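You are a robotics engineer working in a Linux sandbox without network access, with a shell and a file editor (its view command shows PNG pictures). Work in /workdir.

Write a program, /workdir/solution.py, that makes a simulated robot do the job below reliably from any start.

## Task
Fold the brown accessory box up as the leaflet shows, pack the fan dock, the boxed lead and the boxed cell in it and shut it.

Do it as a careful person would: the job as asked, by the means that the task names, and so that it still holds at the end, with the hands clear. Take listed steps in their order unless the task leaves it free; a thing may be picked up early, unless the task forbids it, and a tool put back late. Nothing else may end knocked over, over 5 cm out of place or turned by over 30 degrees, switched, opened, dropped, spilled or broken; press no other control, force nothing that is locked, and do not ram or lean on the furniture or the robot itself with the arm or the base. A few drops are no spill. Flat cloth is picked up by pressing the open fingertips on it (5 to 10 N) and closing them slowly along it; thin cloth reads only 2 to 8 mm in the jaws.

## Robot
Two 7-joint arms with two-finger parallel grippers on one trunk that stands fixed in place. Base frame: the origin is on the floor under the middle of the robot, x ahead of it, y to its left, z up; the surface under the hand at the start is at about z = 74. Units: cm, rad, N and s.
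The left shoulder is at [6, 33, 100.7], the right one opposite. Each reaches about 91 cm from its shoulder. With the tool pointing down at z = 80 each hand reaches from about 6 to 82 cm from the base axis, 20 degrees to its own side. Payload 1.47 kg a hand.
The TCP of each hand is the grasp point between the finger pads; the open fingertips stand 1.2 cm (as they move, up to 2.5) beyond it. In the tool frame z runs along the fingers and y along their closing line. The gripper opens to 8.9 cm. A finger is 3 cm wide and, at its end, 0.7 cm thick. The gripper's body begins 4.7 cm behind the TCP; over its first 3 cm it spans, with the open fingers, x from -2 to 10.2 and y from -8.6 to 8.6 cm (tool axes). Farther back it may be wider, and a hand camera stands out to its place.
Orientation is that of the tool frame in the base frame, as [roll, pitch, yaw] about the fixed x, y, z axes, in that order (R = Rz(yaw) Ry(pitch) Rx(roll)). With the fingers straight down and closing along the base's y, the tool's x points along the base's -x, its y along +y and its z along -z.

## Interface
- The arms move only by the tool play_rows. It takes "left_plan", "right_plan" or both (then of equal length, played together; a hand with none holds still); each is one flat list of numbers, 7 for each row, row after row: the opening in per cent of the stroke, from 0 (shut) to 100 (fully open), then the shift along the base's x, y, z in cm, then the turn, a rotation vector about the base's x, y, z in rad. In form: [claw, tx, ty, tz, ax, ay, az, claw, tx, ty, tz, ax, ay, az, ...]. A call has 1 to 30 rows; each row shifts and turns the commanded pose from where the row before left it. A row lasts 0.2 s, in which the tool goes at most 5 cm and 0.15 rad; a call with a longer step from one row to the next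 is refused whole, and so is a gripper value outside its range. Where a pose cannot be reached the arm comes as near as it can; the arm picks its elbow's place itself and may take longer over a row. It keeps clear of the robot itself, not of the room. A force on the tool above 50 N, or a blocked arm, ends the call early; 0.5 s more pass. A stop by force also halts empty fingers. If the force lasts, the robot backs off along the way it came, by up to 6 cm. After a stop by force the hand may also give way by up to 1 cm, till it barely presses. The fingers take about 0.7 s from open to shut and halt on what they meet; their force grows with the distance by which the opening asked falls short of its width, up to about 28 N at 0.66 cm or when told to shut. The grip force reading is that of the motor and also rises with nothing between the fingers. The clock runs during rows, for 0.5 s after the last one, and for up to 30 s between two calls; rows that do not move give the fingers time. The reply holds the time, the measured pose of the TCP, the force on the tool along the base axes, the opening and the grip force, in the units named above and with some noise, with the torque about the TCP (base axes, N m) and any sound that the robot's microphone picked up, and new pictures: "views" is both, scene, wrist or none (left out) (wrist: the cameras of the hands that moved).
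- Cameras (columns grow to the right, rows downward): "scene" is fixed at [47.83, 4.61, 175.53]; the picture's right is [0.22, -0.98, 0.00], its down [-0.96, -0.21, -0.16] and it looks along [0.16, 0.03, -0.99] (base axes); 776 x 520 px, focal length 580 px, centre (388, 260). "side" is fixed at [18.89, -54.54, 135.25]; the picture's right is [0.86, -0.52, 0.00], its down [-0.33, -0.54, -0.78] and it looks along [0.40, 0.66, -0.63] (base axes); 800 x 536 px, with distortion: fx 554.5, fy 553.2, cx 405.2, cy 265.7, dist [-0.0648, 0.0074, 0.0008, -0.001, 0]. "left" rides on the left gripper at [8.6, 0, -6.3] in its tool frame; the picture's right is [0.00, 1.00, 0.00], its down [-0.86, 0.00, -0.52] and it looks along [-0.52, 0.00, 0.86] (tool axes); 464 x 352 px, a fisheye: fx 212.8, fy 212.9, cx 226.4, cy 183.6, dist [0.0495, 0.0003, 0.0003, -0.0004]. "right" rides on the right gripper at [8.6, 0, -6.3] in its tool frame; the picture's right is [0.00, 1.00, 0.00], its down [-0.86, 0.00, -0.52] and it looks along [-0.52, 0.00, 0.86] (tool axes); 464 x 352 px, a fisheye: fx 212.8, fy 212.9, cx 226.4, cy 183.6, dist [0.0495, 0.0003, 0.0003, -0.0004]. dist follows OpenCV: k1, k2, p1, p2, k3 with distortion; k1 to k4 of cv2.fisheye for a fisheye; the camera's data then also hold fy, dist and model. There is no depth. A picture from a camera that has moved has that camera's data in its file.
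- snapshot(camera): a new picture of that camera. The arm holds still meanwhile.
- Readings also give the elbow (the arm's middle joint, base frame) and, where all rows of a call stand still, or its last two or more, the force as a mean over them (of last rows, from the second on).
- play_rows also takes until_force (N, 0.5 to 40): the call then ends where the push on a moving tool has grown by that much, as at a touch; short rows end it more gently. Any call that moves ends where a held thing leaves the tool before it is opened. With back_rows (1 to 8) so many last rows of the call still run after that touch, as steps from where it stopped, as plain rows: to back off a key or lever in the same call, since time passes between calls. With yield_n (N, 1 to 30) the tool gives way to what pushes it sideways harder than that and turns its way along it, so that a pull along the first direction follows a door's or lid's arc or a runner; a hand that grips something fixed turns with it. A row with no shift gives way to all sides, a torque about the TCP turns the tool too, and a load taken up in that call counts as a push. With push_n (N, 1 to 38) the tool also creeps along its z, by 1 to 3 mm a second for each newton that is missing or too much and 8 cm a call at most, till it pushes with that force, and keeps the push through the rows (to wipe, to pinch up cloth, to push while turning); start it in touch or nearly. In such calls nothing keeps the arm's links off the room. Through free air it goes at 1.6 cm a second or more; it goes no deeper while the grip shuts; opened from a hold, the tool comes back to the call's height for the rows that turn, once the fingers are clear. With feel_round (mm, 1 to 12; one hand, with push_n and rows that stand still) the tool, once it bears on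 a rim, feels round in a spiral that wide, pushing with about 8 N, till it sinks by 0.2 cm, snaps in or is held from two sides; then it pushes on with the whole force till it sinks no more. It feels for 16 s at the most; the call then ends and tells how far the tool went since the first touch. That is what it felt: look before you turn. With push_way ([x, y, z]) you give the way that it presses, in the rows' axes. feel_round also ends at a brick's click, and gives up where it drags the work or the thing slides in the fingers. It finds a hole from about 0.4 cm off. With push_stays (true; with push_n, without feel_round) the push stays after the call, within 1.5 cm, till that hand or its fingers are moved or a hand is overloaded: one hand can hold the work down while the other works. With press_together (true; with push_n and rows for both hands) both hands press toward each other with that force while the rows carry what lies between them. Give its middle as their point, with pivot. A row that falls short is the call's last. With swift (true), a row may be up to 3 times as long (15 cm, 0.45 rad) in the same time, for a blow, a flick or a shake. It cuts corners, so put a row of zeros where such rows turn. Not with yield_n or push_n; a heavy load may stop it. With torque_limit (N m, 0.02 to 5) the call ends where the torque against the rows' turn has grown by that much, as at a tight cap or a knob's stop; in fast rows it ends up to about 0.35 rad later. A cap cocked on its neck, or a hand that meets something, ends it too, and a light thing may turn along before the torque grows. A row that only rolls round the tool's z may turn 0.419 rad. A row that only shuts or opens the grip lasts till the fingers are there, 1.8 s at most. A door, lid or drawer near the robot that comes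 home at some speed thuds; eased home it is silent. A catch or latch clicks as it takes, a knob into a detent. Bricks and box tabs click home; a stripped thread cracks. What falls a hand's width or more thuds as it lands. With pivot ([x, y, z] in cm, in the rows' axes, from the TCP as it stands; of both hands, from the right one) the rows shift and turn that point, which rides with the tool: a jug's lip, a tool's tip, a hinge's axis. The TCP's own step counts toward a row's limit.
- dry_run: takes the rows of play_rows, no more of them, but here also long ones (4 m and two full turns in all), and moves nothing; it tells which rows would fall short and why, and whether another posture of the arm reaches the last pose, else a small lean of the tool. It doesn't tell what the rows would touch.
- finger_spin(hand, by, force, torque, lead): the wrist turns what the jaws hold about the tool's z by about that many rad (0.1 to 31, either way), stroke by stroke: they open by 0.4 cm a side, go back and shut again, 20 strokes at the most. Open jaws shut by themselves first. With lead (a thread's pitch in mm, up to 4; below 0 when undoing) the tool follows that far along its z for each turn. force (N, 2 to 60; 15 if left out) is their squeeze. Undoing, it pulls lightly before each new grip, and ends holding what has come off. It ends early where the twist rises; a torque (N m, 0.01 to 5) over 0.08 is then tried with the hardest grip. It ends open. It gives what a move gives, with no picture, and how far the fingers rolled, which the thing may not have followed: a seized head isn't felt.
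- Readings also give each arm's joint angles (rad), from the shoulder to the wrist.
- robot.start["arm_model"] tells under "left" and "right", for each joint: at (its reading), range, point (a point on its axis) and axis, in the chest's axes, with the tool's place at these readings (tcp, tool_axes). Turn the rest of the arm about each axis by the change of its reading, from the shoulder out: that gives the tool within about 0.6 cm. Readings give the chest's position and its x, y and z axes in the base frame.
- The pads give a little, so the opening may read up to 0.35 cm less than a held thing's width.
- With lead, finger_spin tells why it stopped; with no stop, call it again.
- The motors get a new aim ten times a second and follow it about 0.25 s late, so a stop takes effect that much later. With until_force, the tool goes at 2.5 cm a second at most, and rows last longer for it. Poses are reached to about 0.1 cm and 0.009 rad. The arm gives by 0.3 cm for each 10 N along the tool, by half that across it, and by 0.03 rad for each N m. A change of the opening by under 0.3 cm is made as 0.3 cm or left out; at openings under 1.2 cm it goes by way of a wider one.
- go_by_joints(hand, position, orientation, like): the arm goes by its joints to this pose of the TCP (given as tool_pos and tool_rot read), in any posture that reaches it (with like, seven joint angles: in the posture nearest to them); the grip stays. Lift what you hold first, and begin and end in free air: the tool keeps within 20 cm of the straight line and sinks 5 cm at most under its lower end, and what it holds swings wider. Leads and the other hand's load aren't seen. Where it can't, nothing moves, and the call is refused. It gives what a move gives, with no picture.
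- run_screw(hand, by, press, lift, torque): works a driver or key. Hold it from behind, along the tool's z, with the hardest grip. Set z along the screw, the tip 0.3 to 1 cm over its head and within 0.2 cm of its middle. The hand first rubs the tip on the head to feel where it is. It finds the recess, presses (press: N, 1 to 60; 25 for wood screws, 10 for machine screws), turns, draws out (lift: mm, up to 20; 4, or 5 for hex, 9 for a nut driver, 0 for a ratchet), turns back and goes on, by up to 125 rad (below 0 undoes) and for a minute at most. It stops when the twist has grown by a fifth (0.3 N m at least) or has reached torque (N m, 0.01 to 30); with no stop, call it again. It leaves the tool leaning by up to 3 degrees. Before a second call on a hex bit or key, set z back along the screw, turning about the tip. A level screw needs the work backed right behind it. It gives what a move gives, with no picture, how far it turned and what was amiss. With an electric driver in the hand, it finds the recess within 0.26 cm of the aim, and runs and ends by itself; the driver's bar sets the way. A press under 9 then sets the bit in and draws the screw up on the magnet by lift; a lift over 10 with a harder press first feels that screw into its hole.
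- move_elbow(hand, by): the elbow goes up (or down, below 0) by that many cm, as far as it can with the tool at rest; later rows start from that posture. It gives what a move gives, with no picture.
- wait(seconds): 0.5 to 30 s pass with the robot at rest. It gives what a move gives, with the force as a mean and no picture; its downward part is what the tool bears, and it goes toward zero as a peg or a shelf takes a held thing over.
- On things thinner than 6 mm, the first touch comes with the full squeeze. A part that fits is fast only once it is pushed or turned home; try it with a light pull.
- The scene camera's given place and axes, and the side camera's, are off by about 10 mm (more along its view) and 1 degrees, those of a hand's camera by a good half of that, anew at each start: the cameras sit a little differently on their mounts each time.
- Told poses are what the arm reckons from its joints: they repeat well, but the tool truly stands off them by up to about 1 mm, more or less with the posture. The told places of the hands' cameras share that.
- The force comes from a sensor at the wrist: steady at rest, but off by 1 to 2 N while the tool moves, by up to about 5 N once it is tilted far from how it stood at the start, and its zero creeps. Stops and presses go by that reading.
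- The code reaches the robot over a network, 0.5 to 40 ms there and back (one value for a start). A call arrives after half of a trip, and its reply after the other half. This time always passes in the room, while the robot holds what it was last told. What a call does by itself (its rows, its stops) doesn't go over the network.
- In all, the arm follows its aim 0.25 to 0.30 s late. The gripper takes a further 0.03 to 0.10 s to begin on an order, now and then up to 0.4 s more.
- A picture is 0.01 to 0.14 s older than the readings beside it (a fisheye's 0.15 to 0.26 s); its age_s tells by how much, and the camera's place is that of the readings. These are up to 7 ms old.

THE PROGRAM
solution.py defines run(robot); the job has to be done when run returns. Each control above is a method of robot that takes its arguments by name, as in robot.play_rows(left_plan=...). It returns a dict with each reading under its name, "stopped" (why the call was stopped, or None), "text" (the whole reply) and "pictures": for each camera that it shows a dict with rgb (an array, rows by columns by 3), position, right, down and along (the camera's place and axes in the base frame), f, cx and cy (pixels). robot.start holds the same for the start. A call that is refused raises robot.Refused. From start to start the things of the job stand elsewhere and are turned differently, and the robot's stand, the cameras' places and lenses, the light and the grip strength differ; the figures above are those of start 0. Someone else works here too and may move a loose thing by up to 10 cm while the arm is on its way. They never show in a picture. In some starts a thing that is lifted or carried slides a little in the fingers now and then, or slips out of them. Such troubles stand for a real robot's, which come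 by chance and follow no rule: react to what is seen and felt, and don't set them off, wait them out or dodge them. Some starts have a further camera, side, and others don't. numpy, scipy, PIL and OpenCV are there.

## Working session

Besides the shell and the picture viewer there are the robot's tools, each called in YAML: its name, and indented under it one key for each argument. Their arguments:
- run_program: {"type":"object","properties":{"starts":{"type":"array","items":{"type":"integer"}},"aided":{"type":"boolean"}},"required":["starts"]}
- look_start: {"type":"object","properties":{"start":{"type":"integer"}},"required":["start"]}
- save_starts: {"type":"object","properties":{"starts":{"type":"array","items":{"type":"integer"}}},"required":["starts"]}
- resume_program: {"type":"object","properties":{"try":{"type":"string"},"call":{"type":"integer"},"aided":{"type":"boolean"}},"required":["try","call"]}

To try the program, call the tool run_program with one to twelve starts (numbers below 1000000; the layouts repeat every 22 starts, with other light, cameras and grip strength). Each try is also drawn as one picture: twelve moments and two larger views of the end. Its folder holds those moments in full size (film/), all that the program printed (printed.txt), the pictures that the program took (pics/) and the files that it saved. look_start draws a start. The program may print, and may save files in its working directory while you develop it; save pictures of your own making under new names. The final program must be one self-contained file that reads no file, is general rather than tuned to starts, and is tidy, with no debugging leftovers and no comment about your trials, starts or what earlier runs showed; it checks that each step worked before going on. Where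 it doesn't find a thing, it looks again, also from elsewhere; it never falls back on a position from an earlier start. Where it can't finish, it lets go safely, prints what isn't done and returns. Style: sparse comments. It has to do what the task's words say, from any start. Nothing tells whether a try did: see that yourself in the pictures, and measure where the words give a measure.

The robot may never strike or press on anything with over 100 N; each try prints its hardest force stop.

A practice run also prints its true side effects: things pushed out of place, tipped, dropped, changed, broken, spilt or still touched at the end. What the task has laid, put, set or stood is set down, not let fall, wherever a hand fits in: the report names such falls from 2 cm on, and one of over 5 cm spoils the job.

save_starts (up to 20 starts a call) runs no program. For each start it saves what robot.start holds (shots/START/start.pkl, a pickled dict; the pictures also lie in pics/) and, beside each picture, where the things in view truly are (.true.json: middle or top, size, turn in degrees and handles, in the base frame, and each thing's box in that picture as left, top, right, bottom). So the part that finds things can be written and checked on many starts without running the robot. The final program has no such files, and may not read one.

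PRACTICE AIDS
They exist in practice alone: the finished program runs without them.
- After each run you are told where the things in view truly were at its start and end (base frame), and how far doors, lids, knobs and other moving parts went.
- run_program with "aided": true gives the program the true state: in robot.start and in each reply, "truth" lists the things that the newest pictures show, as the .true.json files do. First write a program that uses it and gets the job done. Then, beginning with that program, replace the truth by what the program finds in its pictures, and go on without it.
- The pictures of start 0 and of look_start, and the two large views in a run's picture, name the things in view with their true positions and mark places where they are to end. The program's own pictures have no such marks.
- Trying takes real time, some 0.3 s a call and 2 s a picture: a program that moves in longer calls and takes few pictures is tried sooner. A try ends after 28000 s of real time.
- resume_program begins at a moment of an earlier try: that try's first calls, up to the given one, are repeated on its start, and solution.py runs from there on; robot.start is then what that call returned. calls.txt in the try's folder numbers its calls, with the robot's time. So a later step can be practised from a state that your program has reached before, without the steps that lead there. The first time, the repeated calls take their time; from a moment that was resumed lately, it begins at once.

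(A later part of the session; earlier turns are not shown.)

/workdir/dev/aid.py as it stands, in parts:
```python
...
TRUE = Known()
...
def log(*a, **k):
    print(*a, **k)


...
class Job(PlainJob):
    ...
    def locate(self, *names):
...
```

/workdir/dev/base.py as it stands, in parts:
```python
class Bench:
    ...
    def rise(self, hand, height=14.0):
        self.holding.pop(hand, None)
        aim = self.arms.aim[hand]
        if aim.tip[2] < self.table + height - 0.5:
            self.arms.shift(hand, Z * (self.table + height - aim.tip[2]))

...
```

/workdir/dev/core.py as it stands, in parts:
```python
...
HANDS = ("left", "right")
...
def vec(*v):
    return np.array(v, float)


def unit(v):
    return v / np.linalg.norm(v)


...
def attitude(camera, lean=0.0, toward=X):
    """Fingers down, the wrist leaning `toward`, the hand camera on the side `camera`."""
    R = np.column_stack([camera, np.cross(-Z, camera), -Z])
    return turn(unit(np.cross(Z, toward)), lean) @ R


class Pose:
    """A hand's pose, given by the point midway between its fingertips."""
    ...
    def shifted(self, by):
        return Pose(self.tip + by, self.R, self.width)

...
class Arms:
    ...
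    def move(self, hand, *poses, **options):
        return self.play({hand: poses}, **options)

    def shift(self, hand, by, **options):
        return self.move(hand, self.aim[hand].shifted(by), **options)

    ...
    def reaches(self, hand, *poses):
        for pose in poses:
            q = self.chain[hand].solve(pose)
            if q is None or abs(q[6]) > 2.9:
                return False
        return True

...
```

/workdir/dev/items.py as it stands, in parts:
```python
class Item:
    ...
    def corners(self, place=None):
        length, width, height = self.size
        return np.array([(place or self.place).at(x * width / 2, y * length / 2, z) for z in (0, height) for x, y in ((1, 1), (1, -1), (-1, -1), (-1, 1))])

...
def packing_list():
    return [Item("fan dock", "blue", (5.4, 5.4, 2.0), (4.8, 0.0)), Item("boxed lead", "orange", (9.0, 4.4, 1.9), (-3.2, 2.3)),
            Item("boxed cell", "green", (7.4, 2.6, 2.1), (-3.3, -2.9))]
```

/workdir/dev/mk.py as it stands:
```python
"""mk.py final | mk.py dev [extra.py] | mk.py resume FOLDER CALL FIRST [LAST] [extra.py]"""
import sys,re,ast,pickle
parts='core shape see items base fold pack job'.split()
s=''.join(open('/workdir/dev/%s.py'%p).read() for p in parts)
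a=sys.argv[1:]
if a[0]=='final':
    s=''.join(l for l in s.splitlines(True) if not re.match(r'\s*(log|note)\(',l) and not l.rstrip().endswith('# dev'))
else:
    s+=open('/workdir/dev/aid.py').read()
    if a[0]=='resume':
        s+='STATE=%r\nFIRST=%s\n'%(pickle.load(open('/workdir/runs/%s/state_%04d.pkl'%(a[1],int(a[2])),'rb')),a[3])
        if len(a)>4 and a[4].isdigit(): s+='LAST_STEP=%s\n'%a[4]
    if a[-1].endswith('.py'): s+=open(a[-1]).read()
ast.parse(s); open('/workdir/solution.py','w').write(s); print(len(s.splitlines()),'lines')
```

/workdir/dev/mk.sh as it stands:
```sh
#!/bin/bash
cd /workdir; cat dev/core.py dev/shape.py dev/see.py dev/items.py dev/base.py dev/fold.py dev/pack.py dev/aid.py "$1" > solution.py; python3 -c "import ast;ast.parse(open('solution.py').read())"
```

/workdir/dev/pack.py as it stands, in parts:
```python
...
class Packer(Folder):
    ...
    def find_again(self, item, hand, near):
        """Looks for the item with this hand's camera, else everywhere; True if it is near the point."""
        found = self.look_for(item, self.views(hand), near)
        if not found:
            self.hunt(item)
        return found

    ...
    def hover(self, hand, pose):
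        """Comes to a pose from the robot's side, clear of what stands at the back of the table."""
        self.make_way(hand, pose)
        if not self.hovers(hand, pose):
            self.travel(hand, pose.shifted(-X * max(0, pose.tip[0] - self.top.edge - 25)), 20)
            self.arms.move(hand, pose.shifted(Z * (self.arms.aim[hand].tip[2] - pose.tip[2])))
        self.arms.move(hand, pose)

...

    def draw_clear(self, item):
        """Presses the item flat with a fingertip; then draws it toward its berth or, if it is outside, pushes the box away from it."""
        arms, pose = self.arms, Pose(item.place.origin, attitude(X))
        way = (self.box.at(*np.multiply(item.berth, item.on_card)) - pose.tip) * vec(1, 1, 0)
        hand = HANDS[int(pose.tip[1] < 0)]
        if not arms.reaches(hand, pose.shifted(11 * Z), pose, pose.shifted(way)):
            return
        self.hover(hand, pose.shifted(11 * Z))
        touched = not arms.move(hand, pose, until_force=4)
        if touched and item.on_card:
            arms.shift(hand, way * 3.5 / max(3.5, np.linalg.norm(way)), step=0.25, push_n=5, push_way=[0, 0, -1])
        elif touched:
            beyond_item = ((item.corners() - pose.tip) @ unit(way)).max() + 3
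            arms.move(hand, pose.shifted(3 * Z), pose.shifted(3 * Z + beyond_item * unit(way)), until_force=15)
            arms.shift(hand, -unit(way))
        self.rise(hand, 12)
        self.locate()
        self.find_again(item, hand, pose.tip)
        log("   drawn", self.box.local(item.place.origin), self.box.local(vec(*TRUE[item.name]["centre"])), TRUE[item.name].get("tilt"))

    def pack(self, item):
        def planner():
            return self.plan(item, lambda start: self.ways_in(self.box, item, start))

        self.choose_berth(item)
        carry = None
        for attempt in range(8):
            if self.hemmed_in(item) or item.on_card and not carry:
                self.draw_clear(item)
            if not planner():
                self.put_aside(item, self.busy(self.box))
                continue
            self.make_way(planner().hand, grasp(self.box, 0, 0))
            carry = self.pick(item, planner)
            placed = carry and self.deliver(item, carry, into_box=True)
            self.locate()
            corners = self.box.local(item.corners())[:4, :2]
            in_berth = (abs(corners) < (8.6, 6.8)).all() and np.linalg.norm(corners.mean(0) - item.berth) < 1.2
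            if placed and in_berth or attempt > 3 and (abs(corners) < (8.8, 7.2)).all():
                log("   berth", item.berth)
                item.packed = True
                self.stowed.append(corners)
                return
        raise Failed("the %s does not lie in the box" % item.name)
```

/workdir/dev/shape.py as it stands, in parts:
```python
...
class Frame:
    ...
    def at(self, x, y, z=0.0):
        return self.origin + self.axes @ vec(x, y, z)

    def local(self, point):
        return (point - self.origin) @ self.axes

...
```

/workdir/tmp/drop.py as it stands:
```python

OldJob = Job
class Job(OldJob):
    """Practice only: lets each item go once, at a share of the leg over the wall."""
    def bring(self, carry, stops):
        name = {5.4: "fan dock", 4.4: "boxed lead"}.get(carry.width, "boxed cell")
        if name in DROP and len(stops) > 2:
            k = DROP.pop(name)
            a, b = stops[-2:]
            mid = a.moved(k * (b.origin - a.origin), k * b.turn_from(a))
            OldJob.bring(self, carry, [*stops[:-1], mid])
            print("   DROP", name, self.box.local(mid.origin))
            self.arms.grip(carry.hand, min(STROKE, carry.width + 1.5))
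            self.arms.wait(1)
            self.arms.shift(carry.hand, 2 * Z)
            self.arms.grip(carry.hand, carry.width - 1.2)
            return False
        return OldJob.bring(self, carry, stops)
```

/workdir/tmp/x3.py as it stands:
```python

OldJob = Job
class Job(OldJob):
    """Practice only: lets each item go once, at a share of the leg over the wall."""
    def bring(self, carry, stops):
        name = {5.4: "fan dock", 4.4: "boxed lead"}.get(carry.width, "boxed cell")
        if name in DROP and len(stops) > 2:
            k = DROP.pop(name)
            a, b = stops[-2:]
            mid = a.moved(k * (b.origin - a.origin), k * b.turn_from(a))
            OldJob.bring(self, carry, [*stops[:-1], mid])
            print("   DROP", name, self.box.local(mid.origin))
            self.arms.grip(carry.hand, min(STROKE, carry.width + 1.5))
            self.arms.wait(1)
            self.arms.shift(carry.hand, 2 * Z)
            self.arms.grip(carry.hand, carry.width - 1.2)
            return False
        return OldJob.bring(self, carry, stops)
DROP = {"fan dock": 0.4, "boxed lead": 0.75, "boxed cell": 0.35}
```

```bash
cd /workdir; cut -c1-170 runs/087_start206/log.txt | grep -v located | head -70
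cat tmp/drop.py > tmp/x3.py; echo 'DROP = {"fan dock": 0.25, "boxed lead": 0.35, "boxed cell": 0.85}' >> tmp/x3.py; python3 dev/mk.py resume 077_start208 548 9 12 tmp/x3.py
```

```text
== pack the fan dock
   seen fan dock [0.71 0.84 0.8 ] [ 0.1   0.09 -1.03] ('left', 5.4, 0)
   grip 5.41 [ 0.6 -0.1 -0.5]
   brought 5.41 
   DROP fan dock [10.23  8.4   6.  ]
   put [0.89 0.9  0.92] [15.12 10.99  0.  ] [15.19 10.96  1.03] 180
   drawn [16.34 11.53  0.  ] [16.43 11.52  1.03] 180
   seen fan dock [0.82 0.86 0.66] [-0.04 -0.01 -1.03] ('left', 5.4, 0)
   grip 5.44 [ 1.  -0.4 -0.6]
   brought 5.44 
   brought 5.41 
   down -0.10 [ 1.3 -0.5  0.5] 5.41
   put [0.72 0.81 0.78] [4.86 0.53 0.3 ] [4.75 0.37 1.33] 180
   berth [ 4.8 -0. ]
== pack the boxed lead
   seen boxed lead [0.88 0.93 0.21] [ 0.01  0.05 -0.93] ('left', 4.4, 0)
   grip 4.32 [ 0.9 -0.5 -0.5]
   brought 4.32 
   DROP boxed lead [-0.83  5.22  6.  ]
   put [0.6  0.69 0.26] [-0.92  5.12  0.3 ] [-0.83  5.05  2.33] 14
   drawn [-1.84  3.18  0.3 ] [-1.82  3.09  1.23] 0
   seen boxed lead [0.89 0.84 0.21] [-0.02  0.1  -0.93] ('left', 4.4, 0)
   grip 4.32 [ 0.9 -0.6  0.2]
   brought 4.32 
   brought 4.32 
   down -0.12 [ 0.9 -0.8  0.5] 4.32
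   put [0.91 0.86 0.2 ] [-3.15  2.26  0.3 ] [-3.14  2.17  1.23] 0
   berth [-3.2  2.3]
== pack the boxed cell
   seen boxed cell [0.88 0.69 0.24] [-0.23  0.04 -1.03] ('right', 2.6, 0)
   grip 2.6 [ 0.1 -0.7  0.4]
   brought 2.6 
   DROP boxed cell [ 8.92 -8.17  6.  ]
   put [0.28 0.59 0.99] [ 8.27 -9.41  0.  ] [ 9.03 -9.67  2.73] 145
   drawn [ 8.86 -9.54  0.  ] [ 9.08 -9.58  1.43] 176
   seen boxed cell [0.54 0.92 0.98] [-0.21  0.04 -1.43] ('right', 2.6, 0)
   drawn [ 8.93 -9.52  0.  ] [ 9.15 -9.52  1.43] 177
   seen boxed cell [0.54 0.93 0.99] [-0.21 -0.01 -1.43] ('right', 2.6, 0)
   drawn [ 8.95 -9.66  0.  ] [ 9.21 -9.51  1.43] 177
   seen boxed cell [0.49 0.92 0.98] [-0.19 -0.08 -1.43] ('right', 2.6, 0)
   drawn [ 9.09 -9.36  0.  ] [ 9.29 -9.46  1.43] 177
   seen boxed cell [0.51 0.96 0.99] [-0.16  0.01 -1.43] ('right', 2.6, 0)
   drawn [ 9.24 -9.31  0.  ] [ 9.48 -9.42  1.43] 177
   seen boxed cell [0.48 0.9  0.98] [-0.21  0.   -1.43] ('right', 2.6, 0)
   drawn [ 9.25 -9.25  0.  ] [ 9.46 -9.36  1.43] 177
   seen boxed cell [0.51 0.92 0.98] [-0.18 -0.01 -1.43] ('right', 2.6, 0)
   drawn [ 9.39 -9.4   0.  ] [ 9.64 -9.41  1.43] 178
   seen boxed cell [0.43 0.91 0.97] [-0.21 -0.03 -1.43] ('right', 2.6, 0)
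Could not pack the boxed cell: the boxed cell does not lie in the box
   drawn [ 9.48 -8.89  0.  ] [ 9.54 -8.99  1.43] 178
   seen boxed cell [0.55 0.91 0.99] [-0.11  0.16 -1.43] ('left', 2.6, 0)
   drawn [ 9.31 -9.42  0.  ] [ 9.51 -9.49  1.43] 178
   seen boxed cell [0.53 0.92 0.98] [-0.25  0.03 -1.43] ('right', 2.6, 0)
   drawn [ 9.4  -9.22  0.  ] [ 9.7  -9.32  1.43] 178
   seen boxed cell [0.5  0.91 0.99] [-0.3   0.09 -1.43] ('right', 2.6, 0)
   drawn [ 9.57 -9.25  0.  ] [ 9.82 -9.21  1.43] 175
   seen boxed cell [0.59 0.89 0.99] [-0.16 -0.01 -1.43] ('right', 2.6, 0)
   drawn [ 9.66 -9.33  0.  ] [ 9.87 -9.32  1.43] 175
   seen boxed cell [0.58 0.9  0.98] [-0.17 -0.04 -1.43] ('right', 2.6, 0)
   drawn [ 9.96 -8.87  0.  ] [10.05 -9.01  1.43] 175
   seen boxed cell [0.57 0.88 0.98] [-0.08  0.14 -1.43] ('left', 2.6, 0)
   drawn [10.12 -9.23  0.  ] [10.07 -9.43  1.43] 174
   seen boxed cell [0.57 0.86 0.97] [-0.03  0.21 -1.43] ('left', 2.6, 0)
   drawn [10.4  -9.59  0.  ] [10.36 -9.77  1.43] 174
   seen boxed cell [0.66 0.89 0.99] [-0.22  0.02 -1.43] ('right', 2.6, 0)
Could not pack the boxed cell: the boxed cell does not lie in the box
   seen boxed cell [0.66 0.9  0.95] [ 0.03  0.12 -1.03] ('left', 2.6, 0)
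   drawn [11.74 -4.45  0.  ] [11.81 -4.57  1.03] 180
   seen boxed cell [0.83 0.91 0.98] [-0.02  0.12 -1.03] ('left', 2.6, 0)
   grip 2.87 [-0.1 -0.6  0.2]
1768 lines
```

resume_program:
  try: "077_start208"
  call: 548
  aided: true

```text
start 208: the program ran to its end; ended at 2685 s after 1755 calls; force stops 0; side effects: fan dock was let fall 4 cm into its place; picture: runs/088_start208/film.png
truly, at the start (base frame, cm): brown accessory box middle [53.2, 15.7, 74.1], turned 157.0 degrees; fan dock middle [49.6, 37.2, 75.0], turned -28.0 degrees; brown accessory box inside top [53.2, 15.5, 74.3], turned 157.0 degrees; boxed lead middle [49.6, 47.5, 74.9], turned 10.0 degrees; boxed cell middle [54.0, -35.3, 75.0], turned 10.0 degrees; brown accessory box lid middle [45.1, -3.4, 74.1], turned to -0.0 degrees (shut 90.0, open 0.0); brown accessory box back wall middle [49.1, 5.9, 74.1], turned to -0.0 degrees (shut 90.0, open 0.0); brown accessory box left lid wing middle [55.2, -8.0, 74.1], turned to 0.0 degrees (shut 90.0, open 0.0); brown accessory box left back ear middle [60.2, 1.2, 74.1], turned to 0.0 degrees (shut 90.0, open 0.0); brown accessory box lid flap middle [41.4, -12.3, 74.1], turned to 0.0 degrees (shut 90.0, open 0.0); brown accessory box right lid wing middle [34.8, 0.6, 74.1], turned to 0.0 degrees (shut 90.0, open 0.0); brown accessory box right back ear middle [38.0, 10.7, 74.1], turned to 0.0 degrees (shut 90.0, open 0.0); brown accessory box right front ear middle [46.3, 30.3, 74.1], turned to -0.0 degrees (shut 90.0, open 0.0); brown accessory box left side middle [64.4, 10.9, 74.1], turned to 0.0 degrees (shut 90.0, open 0.0); brown accessory box right side middle [42.1, 20.4, 74.1], turned to 0.0 degrees (shut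 90.0, open 0.0); brown accessory box wall top middle [58.5, 28.0, 74.1], turned to -0.0 degrees (shut 90.0, open 0.0)
truly, at the end (base frame, cm): brown accessory box middle [51.6, 6.0, 74.1], turned -180.0 degrees; fan dock middle [49.7, 18.3, 76.7], turned -80.0 degrees; brown accessory box inside top [51.6, 5.8, 74.3], turned -180.0 degrees; boxed lead middle [49.6, 47.5, 74.9], turned 10.0 degrees; boxed cell middle [54.1, -42.1, 75.0], turned 10.0 degrees; brown accessory box lid flap middle [51.7, -14.8, 90.3], turned to 84.1 degrees (shut 90.0, open 0.0); brown accessory box right lid wing middle [42.7, -9.8, 84.7], turned to 96.7 degrees (shut 90.0, open 0.0); brown accessory box lid middle [51.7, -10.9, 83.2], turned to 3.6 degrees (shut 90.0, open 0.0); brown accessory box wall top middle [51.5, 13.8, 79.1], turned to 80.6 degrees (shut 90.0, open 0.0); brown accessory box front wall middle [51.5, 14.1, 76.6], turned to 89.5 degrees (shut 90.0, open 0.0); brown accessory box inner wall middle [51.5, 13.4, 76.8], turned to 98.4 degrees (shut 90.0, open 0.0); brown accessory box left lid wing middle [60.6, -9.7, 84.7], turned to 98.4 degrees (shut 90.0, open 0.0); brown accessory box right side middle [41.9, 5.9, 76.6], turned to 88.8 degrees (shut 90.0, open 0.0); brown accessory box back wall middle [51.6, -4.0, 75.9], turned to 43.8 degrees (shut 90.0, open 0.0); brown accessory box right back ear middle [44.7, -1.8, 76.7], turned to 92.5 degrees (shut 90.0, open 0.0); brown accessory box left side middle [61.3, 6.0, 76.6], turned to 88.8 degrees (shut 90.0, open 0.0)
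truly, parts that move: brown accessory box lid turns from 90 (shut) to 0 (open) degrees: -0 at the start, -0.6 to 15.3 on the way, 3.6 at the end; brown accessory box back wall turns from 90 (shut) to 0 (open) degrees: -0 at the start, -0.2 to 90.6 on the way, 43.8 at the end; brown accessory box left lid wing turns from 90 (shut) to 0 (open) degrees: 0 at the start, 0 to 164.1 on the way, 98.4 at the end; brown accessory box left back ear turns from 90 (shut) to 0 (open) degrees: 0 at the start, -1.2 to 157.3 on the way, 92.2 at the end; brown accessory box lid flap turns from 90 (shut) to 0 (open) degrees: 0 at the start, 0 to 142.1 on the way, 84.1 at the end; brown accessory box right lid wing turns from 90 (shut) to 0 (open) degrees: 0 at the start, 0 to 162.6 on the way, 96.7 at the end; brown accessory box right back ear turns from 90 (shut) to 0 (open) degrees: 0 at the start, -5.4 to 158 on the way, 92.5 at the end; brown accessory box right front ear turns from 90 (shut) to 0 (open) degrees: -0 at the start, -5.4 to 135.6 on the way, 89.6 at the end
Could not pack the fan dock: the fan dock does not lie in the box
Could not pack the fan dock: the fan dock does not lie in the box
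Could not pack the fan dock: the fan dock does not lie in the box
Could not pack the fan dock: the fan dock does not lie in the box
Not done: pack the fan dock; pack the boxed lead; pack the boxed cell; shut the box
```

```bash
cd /workdir; cut -c1-170 runs/088_start208/log.txt | grep -v located | head -70
```

```text
== pack the fan dock
   seen fan dock [0.71 0.85 0.86] [-0.09 -0.23 -0.95] ('left', 5.4, 0)
   grip 5.41 [ 0. -1.  0.]
   brought 5.41 
   DROP fan dock [ 3.48 10.5   6.  ]
   put [0.41 0.69 0.71] [-2.5  11.37  0.  ] [-1.74 12.3   2.65] 90
   drawn [-2.74 11.57  0.  ] [-1.87 12.52  2.65] 90
   drawn [-2.73 11.62  0.  ] [-1.88 12.54  2.65] 90
   drawn [-2.7  11.68  0.  ] [-1.89 12.54  2.65] 90
   drawn [-2.69 11.7   0.  ] [-1.88 12.55  2.65] 90
   drawn [-2.61 11.61  0.  ] [-1.86 12.55  2.65] 90
   drawn [-2.67 11.56  0.  ] [-1.88 12.56  2.65] 90
   seen fan dock [0.2  0.46 0.51] [-1.69 -0.46 -2.65] ('left', 5.4, 0)
   drawn [-2.68 11.59  0.  ] [-1.88 12.52  2.65] 90
Could not pack the fan dock: the fan dock does not lie in the box
   drawn [-2.67 11.6   0.  ] [-1.87 12.54  2.65] 90
   drawn [-2.72 11.65  0.  ] [-1.87 12.55  2.65] 90
   drawn [-2.68 11.63  0.  ] [-1.87 12.54  2.65] 90
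   drawn [-2.63 11.65  0.  ] [-1.88 12.53  2.65] 90
   drawn [-2.67 11.6   0.  ] [-1.88 12.55  2.65] 90
   drawn [-2.73 11.64  0.  ] [-1.87 12.55  2.65] 90
   drawn [-2.74 11.59  0.  ] [-1.89 12.56  2.65] 90
   seen fan dock [0.21 0.47 0.51] [-1.52 -0.63 -2.65] ('left', 5.4, 0)
   drawn [-2.64 11.58  0.  ] [-1.85 12.54  2.65] 90
Could not pack the fan dock: the fan dock does not lie in the box
   drawn [-2.67 11.63  0.  ] [-1.88 12.57  2.65] 90
   drawn [-2.73 11.55  0.  ] [-1.88 12.56  2.65] 90
   drawn [-2.68 11.55  0.  ] [-1.88 12.54  2.65] 90
   drawn [-2.7  11.61  0.  ] [-1.9  12.54  2.65] 90
   drawn [-2.72 11.59  0.  ] [-1.87 12.52  2.65] 90
   drawn [-2.69 11.63  0.  ] [-1.89 12.54  2.65] 90
   drawn [-2.69 11.59  0.  ] [-1.89 12.53  2.65] 90
   drawn [-2.75 11.63  0.  ] [-1.9  12.54  2.65] 90
Could not pack the fan dock: the fan dock does not lie in the box
   drawn [-2.68 11.53  0.  ] [-1.89 12.53  2.65] 90
   drawn [-2.72 11.53  0.  ] [-1.88 12.54  2.65] 90
   drawn [-2.68 11.6   0.  ] [-1.89 12.54  2.65] 90
   drawn [-2.69 11.6   0.  ] [-1.89 12.54  2.65] 90
   drawn [-2.72 11.64  0.  ] [-1.86 12.56  2.65] 90
   drawn [-2.69 11.65  0.  ] [-1.89 12.54  2.65] 90
   drawn [-2.78 11.54  0.  ] [-1.88 12.53  2.65] 90
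   drawn [-2.68 11.65  0.  ] [-1.88 12.55  2.65] 90
Could not pack the fan dock: the fan dock does not lie in the box
Not done: pack the fan dock; pack the boxed lead; pack the boxed cell; shut the box
```

```bash
cd /workdir; python3 - <<'E'
p='dev/pack.py'; s=open(p).read()
a=s.index('    def draw_clear(self, item):'); b=s.index('    def pack(self, item):')
s=s[:a]+'''    def draw_clear(self, item):
        """Lays the item flat with a fingertip and draws it off the wall; on the table it may not slide, so the box is pushed away too."""
        arms, pose = self.arms, Pose(item.place.origin, attitude(X))
        way = (self.box.at(*item.berth) - pose.tip if item.on_card else pose.tip - self.box.origin) * vec(1, 1, 0)
        way *= 3.5 / max(3.5, np.linalg.norm(way))
        hand = HANDS[int(pose.tip[1] < 0)]
        if not arms.reaches(hand, pose.shifted(11 * Z), pose.shifted(way)):
            return
        self.hover(hand, pose.shifted(11 * Z))
        if not arms.move(hand, pose, until_force=4):
            arms.shift(hand, way, step=0.25, push_n=5, push_way=[0, 0, -1])
            if not item.on_card:
                self.rise(hand, 3.3)
                arms.shift(hand, unit(way) * (((item.corners() - pose.tip) @ unit(way)).min() - 6.5), until_force=15)
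                arms.shift(hand, unit(way))
        self.rise(hand, 12)
        self.locate()
        self.find_again(item, hand, pose.tip)
        log("   drawn", self.box.local(item.place.origin), self.box.local(vec(*TRUE[item.name]["centre"])), TRUE[item.name].get("tilt"))

'''+s[b:]
open(p,'w').write(s)
E
head -12 runs/088_start208/log.txt | cut -c1-150; ls runs/088_start208/state_00[0-4]*
```

```text
== pack the fan dock
   seen fan dock [0.71 0.85 0.86] [-0.09 -0.23 -0.95] ('left', 5.4, 0)
   grip 5.41 [ 0. -1.  0.]
   brought 5.41 
   DROP fan dock [ 3.48 10.5   6.  ]
   put [0.41 0.69 0.71] [-2.5  11.37  0.  ] [-1.74 12.3   2.65] 90
   located 0.96 err [-0.02 -0.06] -0.1 [look #41] 51.6 6.0 -180 t0 nS=89 fS=89 nFE=90 fFE=90 nBE=92 fBE=92 FW=90 WT=81 IW=98 BW=44 LID=4 FL=84 nW=97 f
   located 1.03 err [-0.02 -0.22] -0.2 [look #52]  
   drawn [-2.74 11.57  0.  ] [-1.87 12.52  2.65] 90
   located 0.96 err [-0.02 -0.12] -0.2 [look #97]  
   located 1.04 err [-0.02 -0.24] -0.3 [look #108]  
   drawn [-2.73 11.62  0.  ] [-1.88 12.54  2.65] 90
runs/088_start208/state_0041.pkl
```

```bash
cd /workdir; cat tmp/drop.py > tmp/x3.py; echo 'DROP = {"boxed lead": 0.35, "boxed cell": 0.85}' >> tmp/x3.py; python3 dev/mk.py resume 088_start208 41 9 12 tmp/x3.py
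```

```text
1768 lines
```

resume_program:
  try: "088_start208"
  call: 589
  aided: true

```text
start 208: the program ran to its end; ended at 1317 s after 352 calls; force stops 0; side effects: ac cell was dropped, not set down; boxed cell was let fall 5 cm into its place; picture: runs/089_start208/film.png
truly, at the start (base frame, cm): brown accessory box middle [53.2, 15.7, 74.1], turned 157.0 degrees; fan dock middle [49.6, 37.2, 75.0], turned -28.0 degrees; brown accessory box inside top [53.2, 15.5, 74.3], turned 157.0 degrees; boxed lead middle [49.6, 47.5, 74.9], turned 10.0 degrees; boxed cell middle [54.0, -35.3, 75.0], turned 10.0 degrees; brown accessory box lid middle [45.1, -3.4, 74.1], turned to -0.0 degrees (shut 90.0, open 0.0); brown accessory box back wall middle [49.1, 5.9, 74.1], turned to -0.0 degrees (shut 90.0, open 0.0); brown accessory box left lid wing middle [55.2, -8.0, 74.1], turned to 0.0 degrees (shut 90.0, open 0.0); brown accessory box left back ear middle [60.2, 1.2, 74.1], turned to 0.0 degrees (shut 90.0, open 0.0); brown accessory box lid flap middle [41.4, -12.3, 74.1], turned to 0.0 degrees (shut 90.0, open 0.0); brown accessory box right lid wing middle [34.8, 0.6, 74.1], turned to 0.0 degrees (shut 90.0, open 0.0); brown accessory box right back ear middle [38.0, 10.7, 74.1], turned to 0.0 degrees (shut 90.0, open 0.0); brown accessory box right front ear middle [46.3, 30.3, 74.1], turned to -0.0 degrees (shut 90.0, open 0.0); brown accessory box left side middle [64.4, 10.9, 74.1], turned to 0.0 degrees (shut 90.0, open 0.0); brown accessory box right side middle [42.1, 20.4, 74.1], turned to 0.0 degrees (shut 90.0, open 0.0); brown accessory box wall top middle [58.5, 28.0, 74.1], turned to -0.0 degrees (shut 90.0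, open 0.0)
truly, at the end (base frame, cm): brown accessory box middle [52.0, 0.6, 74.1], turned -179.0 degrees; fan dock middle [56.9, 0.5, 75.3], turned 91.0 degrees; boxed lead middle [49.0, 2.9, 75.2], turned 1.0 degrees; boxed cell middle [49.0, -2.2, 75.3], turned 5.0 degrees; brown accessory box wall top middle [51.9, 8.5, 79.1], turned to 82.0 degrees (shut 90.0, open 0.0); brown accessory box front wall middle [51.9, 8.8, 76.6], turned to 89.5 degrees (shut 90.0, open 0.0); brown accessory box lid flap middle [51.9, 7.7, 77.4], turned to 88.2 degrees (shut 90.0, open 0.0); brown accessory box inner wall middle [51.9, 8.1, 76.7], turned to 97.1 degrees (shut 90.0, open 0.0); brown accessory box back wall middle [52.1, -7.6, 76.6], turned to 87.4 degrees (shut 90.0, open 0.0); brown accessory box left back ear middle [59.0, -7.1, 76.6], turned to 90.1 degrees (shut 90.0, open 0.0); brown accessory box right side middle [42.3, 0.5, 76.6], turned to 89.5 degrees (shut 90.0, open 0.0); brown accessory box lid middle [52.0, -0.1, 79.2], turned to 91.3 degrees (shut 90.0, open 0.0)
truly, parts that move: brown accessory box lid turns from 90 (shut) to 0 (open) degrees: -0 at the start, -0 to 91.6 on the way, 91.3 at the end; brown accessory box back wall turns from 90 (shut) to 0 (open) degrees: -0 at the start, -0 to 90.6 on the way, 87.4 at the end; brown accessory box left lid wing turns from 90 (shut) to 0 (open) degrees: 0 at the start, 0 to 98.6 on the way, 98.4 at the end; brown accessory box left back ear turns from 90 (shut) to 0 (open) degrees: 0 at the start, 0 to 92.2 on the way, 90.1 at the end; brown accessory box lid flap turns from 90 (shut) to 0 (open) degrees: 0 at the start, 0 to 104.2 on the way, 88.2 at the end; brown accessory box right lid wing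 turns from 90 (shut) to 0 (open) degrees: 0 at the start, 0 to 96.7 on the way, 96.6 at the end; brown accessory box right back ear turns from 90 (shut) to 0 (open) degrees: 0 at the start, 0 to 92.5 on the way, 90.3 at the end; brown accessory box right front ear turns from 90 (shut) to 0 (open) degrees: -0 at the start, -0 to -0 on the way, -0 at the end
Could not pack the boxed lead: the boxed lead is not to be seen
The box is folded, packed and shut.
```

```bash
cd /workdir; cut -c1-170 runs/089_start208/log.txt | grep -v located | head -60
```

```text
== pack the fan dock
   drawn [-2.48 15.95  0.  ] [-2.46 16.2   0.95] 180
   seen fan dock [0.82 0.87 0.88] [-0.   -0.22 -0.95] ('left', 5.4, 0)
   grip 5.41 [ 0.  -1.  -0.5]
   brought 5.41 
   brought 5.41 
   down 0.08 [ 0.1 -0.5  0. ] 5.41
   put [0.72 0.84 0.77] [ 4.8  -0.16  0.3 ] [ 4.81 -0.01  1.25] 180
   berth [ 4.8 -0. ]
== pack the boxed lead
   seen boxed lead [0.9 0.9 0.1] [-0.01 -0.23 -0.85] ('left', 4.4, 0)
   grip 4.32 [-0.1 -0.3 -0.4]
   brought 4.32 
   DROP boxed lead [-1.54  9.9   6.  ]
Could not pack the boxed lead: the boxed lead is not to be seen
   drawn [-2.33  9.94  0.  ] [-1.3  10.42  2.15] 90
   drawn [-1.62 13.53  0.  ] [-1.52 13.72  0.85] 0
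   seen boxed lead [0.89 0.88 0.11] [-0.14 -0.19 -0.85] ('left', 4.4, 0)
   grip 4.32 [ 0.1 -0.2 -0.6]
   brought 4.32 
   brought 4.32 
   down -0.00 [ 0.4 -0.3 -0.3] 4.32
   put [0.92 0.83 0.12] [-3.15  1.93  0.3 ] [-3.08  2.16  1.15] 0
   berth [-3.2  2.3]
== pack the boxed cell
   seen boxed cell [0.84 0.87 0.19] [-0.03 -0.02 -0.95] ('right', 2.6, 0)
   grip 2.6 [ 0.6 -0.1  0. ]
   brought 2.6 
   DROP boxed cell [-0.48 -4.12  6.  ]
   put [0.85 0.81 0.13] [-0.43 -4.82  0.3 ] [-0.45 -4.76  1.25] 0
   drawn [-3.   -3.16  0.3 ] [-3.06 -3.07  1.25] 0
   seen boxed cell [0.92 0.89 0.13] [ 0.07 -0.09 -0.95] ('right', 2.6, 0)
   drawn [-2.96 -3.05  0.3 ] [-3.06 -2.99  1.25] 0
   seen boxed cell [0.9  0.86 0.14] [ 0.05 -0.06 -0.95] ('right', 2.6, 0)
   drawn [-3.04 -2.96  0.3 ] [-3.07 -2.89  1.25] 0
   seen boxed cell [0.9  0.85 0.14] [ 0.02 -0.02 -0.95] ('right', 2.6, 0)
   drawn [-3.  -2.9  0.3] [-3.06 -2.8   1.25] 0
   seen boxed cell [0.9  0.87 0.14] [ 0.07 -0.1  -0.95] ('right', 2.6, 0)
   berth [-3.3 -2.9]
== shut the box
   pressed [-8.8  3.4 20. ] 2.168   hold [-2.9  1.7 21.6] [0.07 8.12 5.07]
 [up #314] 52.0 0.6 -179 t1 BW=91 LID=15
 [half #317] 52.0 0.6 -179 t0 LID=55
 [ajar #321]  LID=69
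 [guided #325]  LID=75 FL=104
[-1.5  2.   3.3] [0.09 0.68 5.15] [pressed #331]  LID=92 FL=89
 [let up #334]  nBE=90 fBE=90 BW=87 LID=90
[-1.4  2.8  3.1] [0.07 0.65 5.61] [pressed #338]  LID=91
 [let up #341]  
 [shut #352]  
The box is folded, packed and shut.
```

```bash
cd /workdir; sed -i 's/(7.4, 2.6, 2.1), (-3.3, -2.9))/(7.4, 2.6, 2.1), (-3.3, -3.3))/' dev/items.py; cat dev/fold.py
```

```text
Panel = namedtuple("Panel", "name x y out length camera")
FRONT = Panel("front wall", 0, FRONT_Y, Y, WALL + ROLL_TOP + INNER, X)


class Folder(Bench):
    def finger(self, panel, d, z):
        """An upright finger whose inner face is d outside the panel's crease."""
        box = self.box
        return Pose(box.at(panel.x, panel.y, z) + box.axes @ panel.out * (d + FINGER), attitude(box.axes @ panel.camera))

    def pad(self, panel, d, z, lean=5.0, width=5.0):
        """Open jaws with the end of the outer finger's pad d outside the panel's crease."""
        box = self.box
        out = box.axes @ panel.out
        tip = box.at(panel.x, panel.y, z) + out * d + (Z * sin(lean) - out * cos(lean)) * width / 2
        return Pose(tip, attitude(box.axes @ panel.camera, lean, out), width)

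    def catch_edge(self, hand, panel, push):
        """Sets a pad on the table against a flat panel's edge; returns the table's height and the give, or None."""
        arms, length, out = self.arms, panel.length, self.box.axes @ panel.out

        def felt():
            tip = arms.pose(hand).tip - self.pad(panel, 0, 0).tip
            force = arms.force(hand) - free
            return tip @ out, tip[2], force @ out, force[2]

        for gap in (1.2, 0.4):
            arms.move(hand, self.pad(panel, length + gap, 3.0))
            if not arms.move(hand, self.pad(panel, length + gap, 0.7), until_force=10):
                return None
            free = arms.force(hand)
            arms.move(hand, self.pad(panel, length + gap, -0.5), step=0.12, until_force=4)
            floor = felt()[1]
            # Beyond the table's edge it is the inner finger that touches, on the card.
            on_table = floor > -0.08
            log("   floor %.2f" % floor, on_table, end="")
            if floor > 0.22:
                return None
            if not on_table and self.pad(panel, length - 1.5, 0, width=0).tip[0] >= self.top.edge:
                if gap > 1:
                    continue
                floor = max(floor, -0.2) + 0.22
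            d, z = length - 0.3, floor - 0.2 * on_table
            arms.move(hand, self.pad(panel, length + gap, z + 0.3 * (not on_table)), self.pad(panel, length + gap - 0.1, z))
            arms.move(hand, self.pad(panel, d, z), step=0.35)
            snagged = felt()[0] > length + 0.55
            if not snagged:
                break
            log(" snagged", end="")
            arms.move(hand, self.pad(panel, length + gap, 0.5))
        else:
            return None
        for _ in range(7):
            edge, height, against, up = felt()
            log(" (%.2f %.2f %.0f %.0f)" % (edge - length, height, against, up), end="")
            missing = push + 0.3 * up * on_table - against
            if edge < length - 1.0:
                return floor, 0.0
            if missing < 1.5 and (up > 1.0 or not on_table):
                self.box = self.box.moved(out * np.clip(edge - length, -0.5, 0.4))
                return floor, min(edge, length + 0.4) - d
            d -= np.clip(missing / 13, 0, 0.6)
            z -= np.clip((4 - up) / 25, -0.15, 0.2) * on_table
            arms.move(hand, self.pad(panel, d, z), step=0.35)

    def prise(self, hand, panel, push, angle=58.0):
        """Lifts a flat panel by the friction of a finger pad on its edge, far enough to break its crease."""
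        caught = self.catch_edge(hand, panel, push)
        if not caught:
            return False
        (floor, give), length, path = caught, panel.length, []
        for a in np.arange(0.0, angle + 0.1, 12.5 / length):
            r = length - give * np.interp(a, [20, 60], [1, 0.6])
            path.append(self.pad(panel, r * cos(a), floor + r * sin(a) + np.interp(a * length, [0, 30], [-0.15, 0.1]) * cos(a)))
        self.arms.move(hand, *path)
        log("   top", self.arms.force(hand), end="")
        note("prised")
        high = (length + 0.6) * sin(angle)
        self.arms.move(hand, self.pad(panel, (length + 0.8) * cos(angle), high), self.pad(panel, length + 1.5, high),
                       self.finger(panel, length + 1.5, high), step=1.2)
        return True

    def sweep(self, hand, panel, angle, dwell):
        """Takes a raised panel on with the face of an upright finger and bends it over to the angle."""
        arms, length = self.arms, panel.length
        arms.move(hand, self.finger(panel, length + 1.5, 4.0), self.finger(panel, length + 1.5, 0.3))
        path = []
        for a in np.append(np.arange(10.0, angle, 5.0), angle):
            r = length - np.interp(a, [20, 60, 90], [0.5, 0.35, 0.9])
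            z = r * sin(a) - np.interp(a, [20, 60, 90], [0.4, 0.55, 0]) + CARD * max(0, -cos(a))
            path.append(self.finger(panel, r * cos(a) + CARD / 2 * sin(a), max(0.3, z)))
        arms.move(hand, *path, step=0.45)
        arms.wait(dwell)
        log("   swept", arms.force(hand), end="")
        note("swept")
        back = [self.finger(panel, (length + 0.8) * cos(a), (length + 0.8) * sin(a)) for a in np.arange(min(angle, 140), 89, -12.0)]
        arms.move(hand, *back, self.finger(panel, length + 1.5, length + 2), step=1.5)

    def look_at(self, hand, panel):
        self.approach(hand, lambda: self.pad(panel, panel.length + 1.2, 0), panel.name)
        return self.angles[panel.name]

    def bend(self, hand, panel, holder, pin, push, angle, rest):
        """Folds a panel up and over until it stays at `rest` degrees or more."""
        for attempt in range(5):
            self.hold(holder, *pin)
            now = self.look_at(hand, panel)
            if now >= rest:
                return
            self.hold(holder, *pin)
            if now > 15 or self.prise(hand, panel, push + attempt):
                self.sweep(hand, panel, angle, 8 + 10 * attempt if now > 15 else 8)
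                self.angles[panel.name] = rest + 10
        if self.look_at(hand, panel) < rest - 8:
            raise Failed("the %s does not stay up" % panel.name)

    def raise_side(self, sign):
        panel = Panel(named("side", sign), sign * SIDE_X, 2.0, sign * X, WALL, Y)
        self.bend(self.front, panel, self.back, (-3.0 * sign, -2.0), 12, 140, 68)

    def slide(self, goal):
        """Draws the blank along the table by its raised side."""
        arms, hand = self.arms, self.front
        self.park(self.back)

        def grip(box, z, width):
            return Pose(box.at(-SIDE_X - 0.1 * width, 0, z), attitude(box.y), width)

        for _ in range(4):
            self.approach(hand, lambda: grip(self.box, 0, 5))
            box = self.box
            way, spin = goal.origin - box.origin, goal.turn_from(box)
            if np.linalg.norm(way) < 1.0 and abs(spin) < 3:
                return
            arms.move(hand, grip(box, 6.5, 5))
            if not arms.move(hand, grip(box, 2.4, 5), until_force=8):
                continue
            arms.move(hand, grip(box, 2.4, 0), grip(box, 2.4, 0), step=0.3)
            log("   side", arms.width(hand), end="")
            if arms.width(hand) > CARD / 2:
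                arms.move(hand, *[grip(box.moved(way * k, spin * k), 2.4, 0) for k in np.linspace(0.1, 1, 10)], step=1.0, swing=0.05)
                self.box = goal
            arms.move(hand, *[arms.aim[hand].opened(5).shifted(-0.5 * self.box.x)] * 2)
        raise Failed("the blank could not be drawn into reach")

    def fold_ear(self, hand, sign, end, angle, dwell):
        """Turns an ear in about its upright crease."""
        arms, name = self.arms, named("front ear" if end > 0 else "back ear", sign)

        def behind(a, away=0.0):
            along, normal = vec(-sign * sin(a), end * cos(a), 0), vec(sign * cos(a), end * sin(a), 0)
            corner = vec(1.0, 1.5, 0) * np.clip(4 * normal, -1, 1)
            p = vec(sign * (SIDE_X + away), end * EAR_Y, 1.6) + 3.8 * along + CARD / 2 * normal + corner
            return Pose(self.box.at(*p), attitude(end * self.box.y))

        if self.angles.get(name, 0) > 20:
            return
        self.approach(hand, lambda: behind(0, 3), height=10)
        if not arms.move(hand, behind(0, 3), until_force=8):
            raise Failed("there is no room beside the " + name)
        free = arms.force(hand)  # dev
        arms.move(hand, *[behind(a) for a in np.append(np.arange(0, angle, 7.5), angle)], step=0.8)
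        arms.wait(dwell)
        log("   ear", arms.force(hand) - free, end="")
        note("ear held")
        arms.move(hand, *[behind(a) for a in np.arange(angle - 15, 44, -15)], step=2)
        self.rise(hand, 10)
        self.angles[name] = 0.55 * angle
        before, views = self.box, self.locate()
        straight, bent = (sum(view.agreement(folded(self.box, {**self.angles, name: a})) for view in views) for a in (0, 0.55 * angle))
        log("   bent by %.4f" % (bent - straight))
        if straight > bent + 0.003 or np.linalg.norm(self.box.origin - before.origin) > 2:
            self.angles[name] = 0
            raise Failed("the %s is not folded in" % name)

    def fold_back_ears(self):
        self.park(self.back)
        self.hold(self.front, 0, 2, force=15)
        for sign in (FAR, NEAR):
            self.fold_ear(self.back, sign, -1, 166, 6)

    def hold_base(self):
        self.hold(self.back, 0, -3.5, lean=26)

    def fold_front_ears(self):
        self.park(self.front)
        self.hold_base()
        for sign in (FAR, NEAR):
            self.fold_ear(self.front, sign, 1, 142, 3)

    def astride(self, inner, outer):
        """The jaws across the front wall, their pads' ends at these (distance inside the crease, height)."""
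        box = self.box
        inner, outer = (box.at(0, FRONT_Y - s, z) for s, z in (inner, outer))
        lean = np.degrees(np.arctan2((inner - outer)[2], (outer - inner) @ box.y))
        return Pose((inner + outer) / 2, attitude(box.x, lean, box.y), np.linalg.norm(inner - outer))

    def crease_strip(self):
        """Wedges a pad under the inner wall and bends it over, so that the outer of its two creases gives first."""
        arms, hand, wall = self.arms, self.front, FRONT
        caught = self.catch_edge(hand, wall, 7)
        if not caught:
            return
        (floor, give), path = caught, []
        for a in np.r_[0:6:1.2, 6:31:3.0]:
            r = wall.length - give - np.interp(a, [0, 15, 25, 30], [0, 0.3, 0.8, 1.2])
            z = floor + r * sin(a) + np.interp(a, [0, 3], [-0.15, 0.05])
            path.append(self.pad(wall, r * cos(a), z, np.interp(a, [4, 22], [5, 45])))

        def under(slope):
            r = np.interp(slope, [60, 130], [3.9, 3.4])
            d, z = WALL + r * cos(slope) + 0.15 * sin(slope), r * sin(slope) + np.interp(slope, [60, 130], [0.55, 0.3])
            return self.pad(wall, d, z, np.interp(slope, [55, 100], [45, 0]))

        arms.move(hand, *path, *[under(a) for a in range(60, 141, 4)])
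        arms.wait(5)
        note("over", [self.back])
        arms.move(hand, *[under(a) for a in (120, 105, 95, 80)], self.pad(wall, wall.length, 4.5, 0), step=0.8)

    def on_strip(self, angle, lean, r, width=0.0):
        """The jaws on the strip, r beyond its outer crease, with the front wall at this angle."""
        box = self.box
        crease = box.at(0, FRONT_Y + WALL * cos(angle), CARD / 2 + WALL * sin(angle))
        return Pose(crease + r * (Z * cos(lean) + box.y * sin(lean)), attitude(box.x, lean, box.y), width)

    def clamp_strip(self, way_in, way_out, way_back):
        """Shuts the jaws on the strip, takes it along a path, waits for the creases to set and lets go."""
        arms, hand = self.arms, self.front
        arms.move(hand, *way_in, *[way_in[-1].opened(0)] * 2, step=0.5)
        log(arms.width(hand), arms.force(hand), end="")
        note("clamped", [self.back])
        if arms.width(hand) > CARD / 2 and arms.move(hand, *way_out, step=0.45, swing=0.06, until_force=25):
            arms.wait(5)
            log(arms.width(hand), arms.force(hand), end="")
            note("bent", [self.back])
            arms.move(hand, *way_back, step=0.8)
        arms.grip(hand, 5)
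        arms.shift(hand, 6 * Z)
        note("free")

    def lift_wall(self):
        """Lifts the front wall by the strip, which already stands up."""
        def held(angle, width=0.0):
            return self.on_strip(angle, np.interp(angle, [20, 70], [0, -15]), 2.6, width)

        self.arms.move(self.front, self.pad(FRONT, FRONT.length - 0.5, 7, 0, 8))
        if self.arms.move(self.front, self.pad(FRONT, FRONT.length - 0.5, 2.6, 0, 8), until_force=8):
            self.clamp_strip([self.pad(FRONT, WALL + 0.15, 3.2, 0, 5), held(6, CARD)], [held(a) for a in range(10, 81, 5)], [held(a) for a in (65, 50, 40)])

    def bend_strip(self):
        """With the front wall up and the strip still straight: takes the strip over its inner crease and bends the outer one."""
        def held(k, width=0.0):
            return self.on_strip(60 - 53 * k, 15 - 43 * k, 0.55, width)

        self.arms.move(self.front, self.pad(FRONT, FRONT.length + 0.5, 10, 20, 7))
        if self.arms.move(self.front, self.pad(FRONT, FRONT.length + 0.5, 4.8, 20, 7), until_force=8):
            self.clamp_strip([self.pad(FRONT, 2.7, 4.9, 15, 4), held(0, CARD)], [held(k) for k in np.linspace(0, 1, 12)], [held(0.55)])

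    def roll_front(self):
        for _ in range(8):
            self.hold_base()
            self.approach(self.front, lambda: self.pad(FRONT, FRONT.length + 1.2, 0), "front wall", "wall top")
            self.hold_base()
            wall, top = self.angles["front wall"], self.angles["wall top"]
            if wall > 80:
                break
            if wall < 26:
                self.lift_wall() if top > 45 else self.crease_strip()
            elif top < 36:
                self.bend_strip()
            else:
                self.arms.clicks = 0
                self.tuck()
                if self.lock_tabs():
                    break
                self.angles.update({"front wall": 60, "wall top": 75, "inner wall": 45})
        else:
            raise Failed("the inner wall's tabs are not in their slots")
        self.angles.update({named(part, s): 90 for part in ("side", "front ear") for s in (NEAR, FAR)})
        self.angles.update({"front wall": 90, "wall top": 82, "inner wall": 97})

    def tuck(self):
        arms, hand = self.arms, self.front

        def backing(s, z):
            return self.astride((s + 8.8 * cos(48), z + 8.8 * sin(48)), (s, z))

        arms.move(hand, backing(-8, 10), backing(-8, 6), backing(-6, 1.5))
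        arms.move(hand, backing(-3.6, 1.5), backing(-2.6, 2.6), backing(-1.4, 3.5), backing(0.05, 3.8), step=0.5)
        note("backed", [self.back])
        way = [(3.1, 8.5, 3.8), (3.7, 6.8, 3.8), (4.1, 5.2, 3.7), (4.1, 4.3, 3.5), (3.8, 3.45, 3.2), (3.3, 2.7, 2.7), (2.7, 2.0, 2.0)]
        for s, z, outer in way:
            arms.move(hand, self.astride((s, z), (0.0, outer)), step=0.25, swing=0.05)
            for _ in range(3):
                if arms.force(hand)[2] > 12:
                    arms.wait(1.5)
            log(arms.width(hand), arms.force(hand), end="")
            note("rolled", [self.back])

    def lock_tabs(self):
        """Rocks the squeezing jaws: one way lifts the tabs over the floor, the other pulls them into their slots."""
        arms, hand, box = self.arms, self.front, self.box

        def rocked(s, z, lean, tight=0.7):
            across, inner = box.y * cos(lean) + Z * sin(lean), box.at(0, FRONT_Y - s, z)
            width = (box.at(0, FRONT_Y + CARD / 2, WALL + CARD / 2) - inner) @ across
            return Pose(inner + across * width / 2, attitude(box.x, -lean, box.y), max(0, width - tight))

        for lean in (16, 18, 20, 20, 20, 20):
            arms.move(hand, rocked(3.2, 1.6, 8, -0.2), rocked(2.9, 1.0, lean, -0.2), step=0.3, swing=0.06)
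            for k in np.linspace(0, 1, 6):
                arms.move(hand, rocked(2.4 - 1.5 * k, 1 + 0.5 * min(1, 1.2 * k), lean * (1 - k)), step=0.15, swing=0.03)
            arms.move(hand, *[rocked(0.85, 1.4, 0)] * 3)
            log(arms.width(hand), arms.force(hand), end="")
            note("squeezed", [self.back])
            if arms.width(hand) < 1.3:
                arms.move(hand, *[rocked(0.85, 1.4 - a / 50, a) for a in np.linspace(0, lean, 5)], step=0.15, swing=0.03)
                arms.wait(1)
                note("pulled", [self.back])
            if arms.clicks >= 2 or not 0.6 < arms.width(hand) < 3:
                break
        arms.move(hand, rocked(1.5, 1.5, 8, -1), rocked(1.5, 2.5, 0, -1.5), step=0.4)
        self.rise(hand)
        note("locked", [self.back])
        return arms.clicks >= 2

    def crease_lid(self):
        self.park(self.back)
        pin = (0, -15.5)
        for sign in (FAR, NEAR):
            self.bend(self.back, Panel(named("wing", sign), sign * WING_X, -22.0, sign * X, WING, -Y), self.front, pin, 17, 172, 88)
        self.bend(self.back, Panel("flap", 0, FLAP_Y, -Y, FLAP, X), self.front, pin, 18, 145, 72)

    def hold_roll(self):
        self.hold(self.front, 0, FRONT_Y + 0.05, WALL + 0.35, 20)

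    def behind_lid(self, y, z):
        """A leaning finger with the lower edge of its tip at this place."""
        box = self.box
        return Pose(box.at(0, y, z) - FINGER * sin(45) * (box.y + Z), attitude(box.x, 45, -box.y))

    def on_lid(self, rise, r=9.3):
        """The leaning finger on the lid, which stands `rise` degrees above shut."""
        off = CARD / 2 + 2 * FINGER * sin(max(0, 45 - rise))
        return self.behind_lid(BACK_Y + r * cos(rise) - off * sin(rise), 5.1 + r * sin(rise) + off * cos(rise))

    def push_lid(self, *poses, step):
        if not self.arms.move(self.back, *poses, step=step, until_force=15):
            raise Failed("the lid catches on something")

    def push_lid_up(self):
        """Slides the leaning finger under the lid and brings the back wall upright."""
        reach, start = WALL + LID, self.behind_lid(FLAP_Y - 4.5, 1.3)
        self.travel(self.back, start, 20)
        self.arms.move(self.back, start.shifted(5 * Z))
        self.push_lid(start, step=1.2)
        path = [self.behind_lid(BACK_Y - reach * cos(a) + 1.8, max(1.3, reach * sin(a) - 1.8)) for a in (0, 15, 30)]
        path += [self.behind_lid(BACK_Y - (reach - d) * cos(a) - CARD / 2 * sin(a), (reach - d) * sin(a))
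                 for a, d in ((45, 2.5), (60, 3), (75, 4.5), (90, 6))]
        self.push_lid(*path, self.on_lid(72), step=1.2)

    def raise_lid(self):
        arms, hand = self.arms, self.back

        def on_flap(a, width, depth=1.2):
            box = self.box
            along, normal = -box.y * cos(a) + Z * sin(a), box.y * sin(a) + Z * cos(a)
            return Pose(box.at(0, BACK_Y, CARD / 2) + along * (WALL + LID + 0.15) + normal * depth, attitude(box.x, a - 5, box.y), width)

        self.rise(self.front)
        self.approach(hand, lambda: on_flap(0, 3.5), "back wall", height=20)
        self.hold_roll()
        if self.angles["back wall"] < 6:
            arms.move(hand, on_flap(0, 3.5, 5))
            if not arms.move(hand, on_flap(0, 3.5), until_force=8):
                raise Failed("the jaws do not get round the flap")
            arms.move(hand, on_flap(0, 0), on_flap(0, 0))
            if arms.width(hand) < CARD / 2:
                raise Failed("the jaws missed the flap")
            arms.move(hand, *[on_flap(a, 0) for a in range(5, 56, 5)], step=1.2)
            note("lifted")
            arms.move(hand, *[on_flap(a, 0) for a in range(50, 19, -5)], step=1.2)
            arms.move(hand, on_flap(20, 4), on_flap(20, 4, 5))
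            note("released")
        self.push_lid_up()
        note("lid up")
        arms.wait(15)
        arms.move(hand, self.on_lid(90), self.behind_lid(-14, 14), self.behind_lid(-24, 14), self.behind_lid(-30, 20), step=1.5)
        self.angles["back wall"] = 40
        self.locate("back wall")
        if self.angles["back wall"] < 15:
            raise Failed("the lid has fallen back")

    def shut(self):
        arms, hand = self.arms, self.back

        def guide(y, z):
            box = self.box
            return Pose(box.at(0, y + 1.5 * cos(20), z - 1.5 * sin(20)), attitude(box.y, 20, box.y))

        self.park(hand)
        self.locate("back wall", "lid")
        self.hold_roll()
        self.angles["lid"] = 30
        self.push_lid_up()
        note("up")
        self.push_lid(*[self.on_lid(e) for e in (60, 50, 40, 33)], step=0.8)
        note("half")
        self.holding.pop(self.front)
        arms.move(self.front, guide(6.8, 7.0), guide(9.8, 7.2), step=1)
        self.push_lid(self.on_lid(26), self.on_lid(19), step=0.8)
        note("ajar")
        arms.move(self.front, guide(6.5, 7.2), step=0.5)
        self.push_lid(self.on_lid(12), step=0.8)
        note("guided")
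        arms.move(self.front, guide(9, 7.2), guide(14, 12), step=1)
        self.push_lid(*[self.on_lid(e) for e in (6, 0)], step=0.5)
        for rise in (-4, -1):
            arms.move(hand, self.on_lid(rise), step=0.2, until_force=8)
            arms.wait(15)
            log(arms.force(hand), self.box.local(arms.pose(hand).tip), end="")
            note("pressed")
            arms.shift(hand, 2.5 * Z, step=0.25)
            note("let up")
        for hand in HANDS:
            self.park(hand)
        self.angles.update({"back wall": 88, "lid": 90, "flap": 88})
        self.locate("lid", "flap")
        note("shut", ["left", "right", "scene"])
        if self.angles["back wall"] + self.angles["lid"] < 174 or self.angles["flap"] < 45:
            raise Failed("the lid does not stay shut")
```

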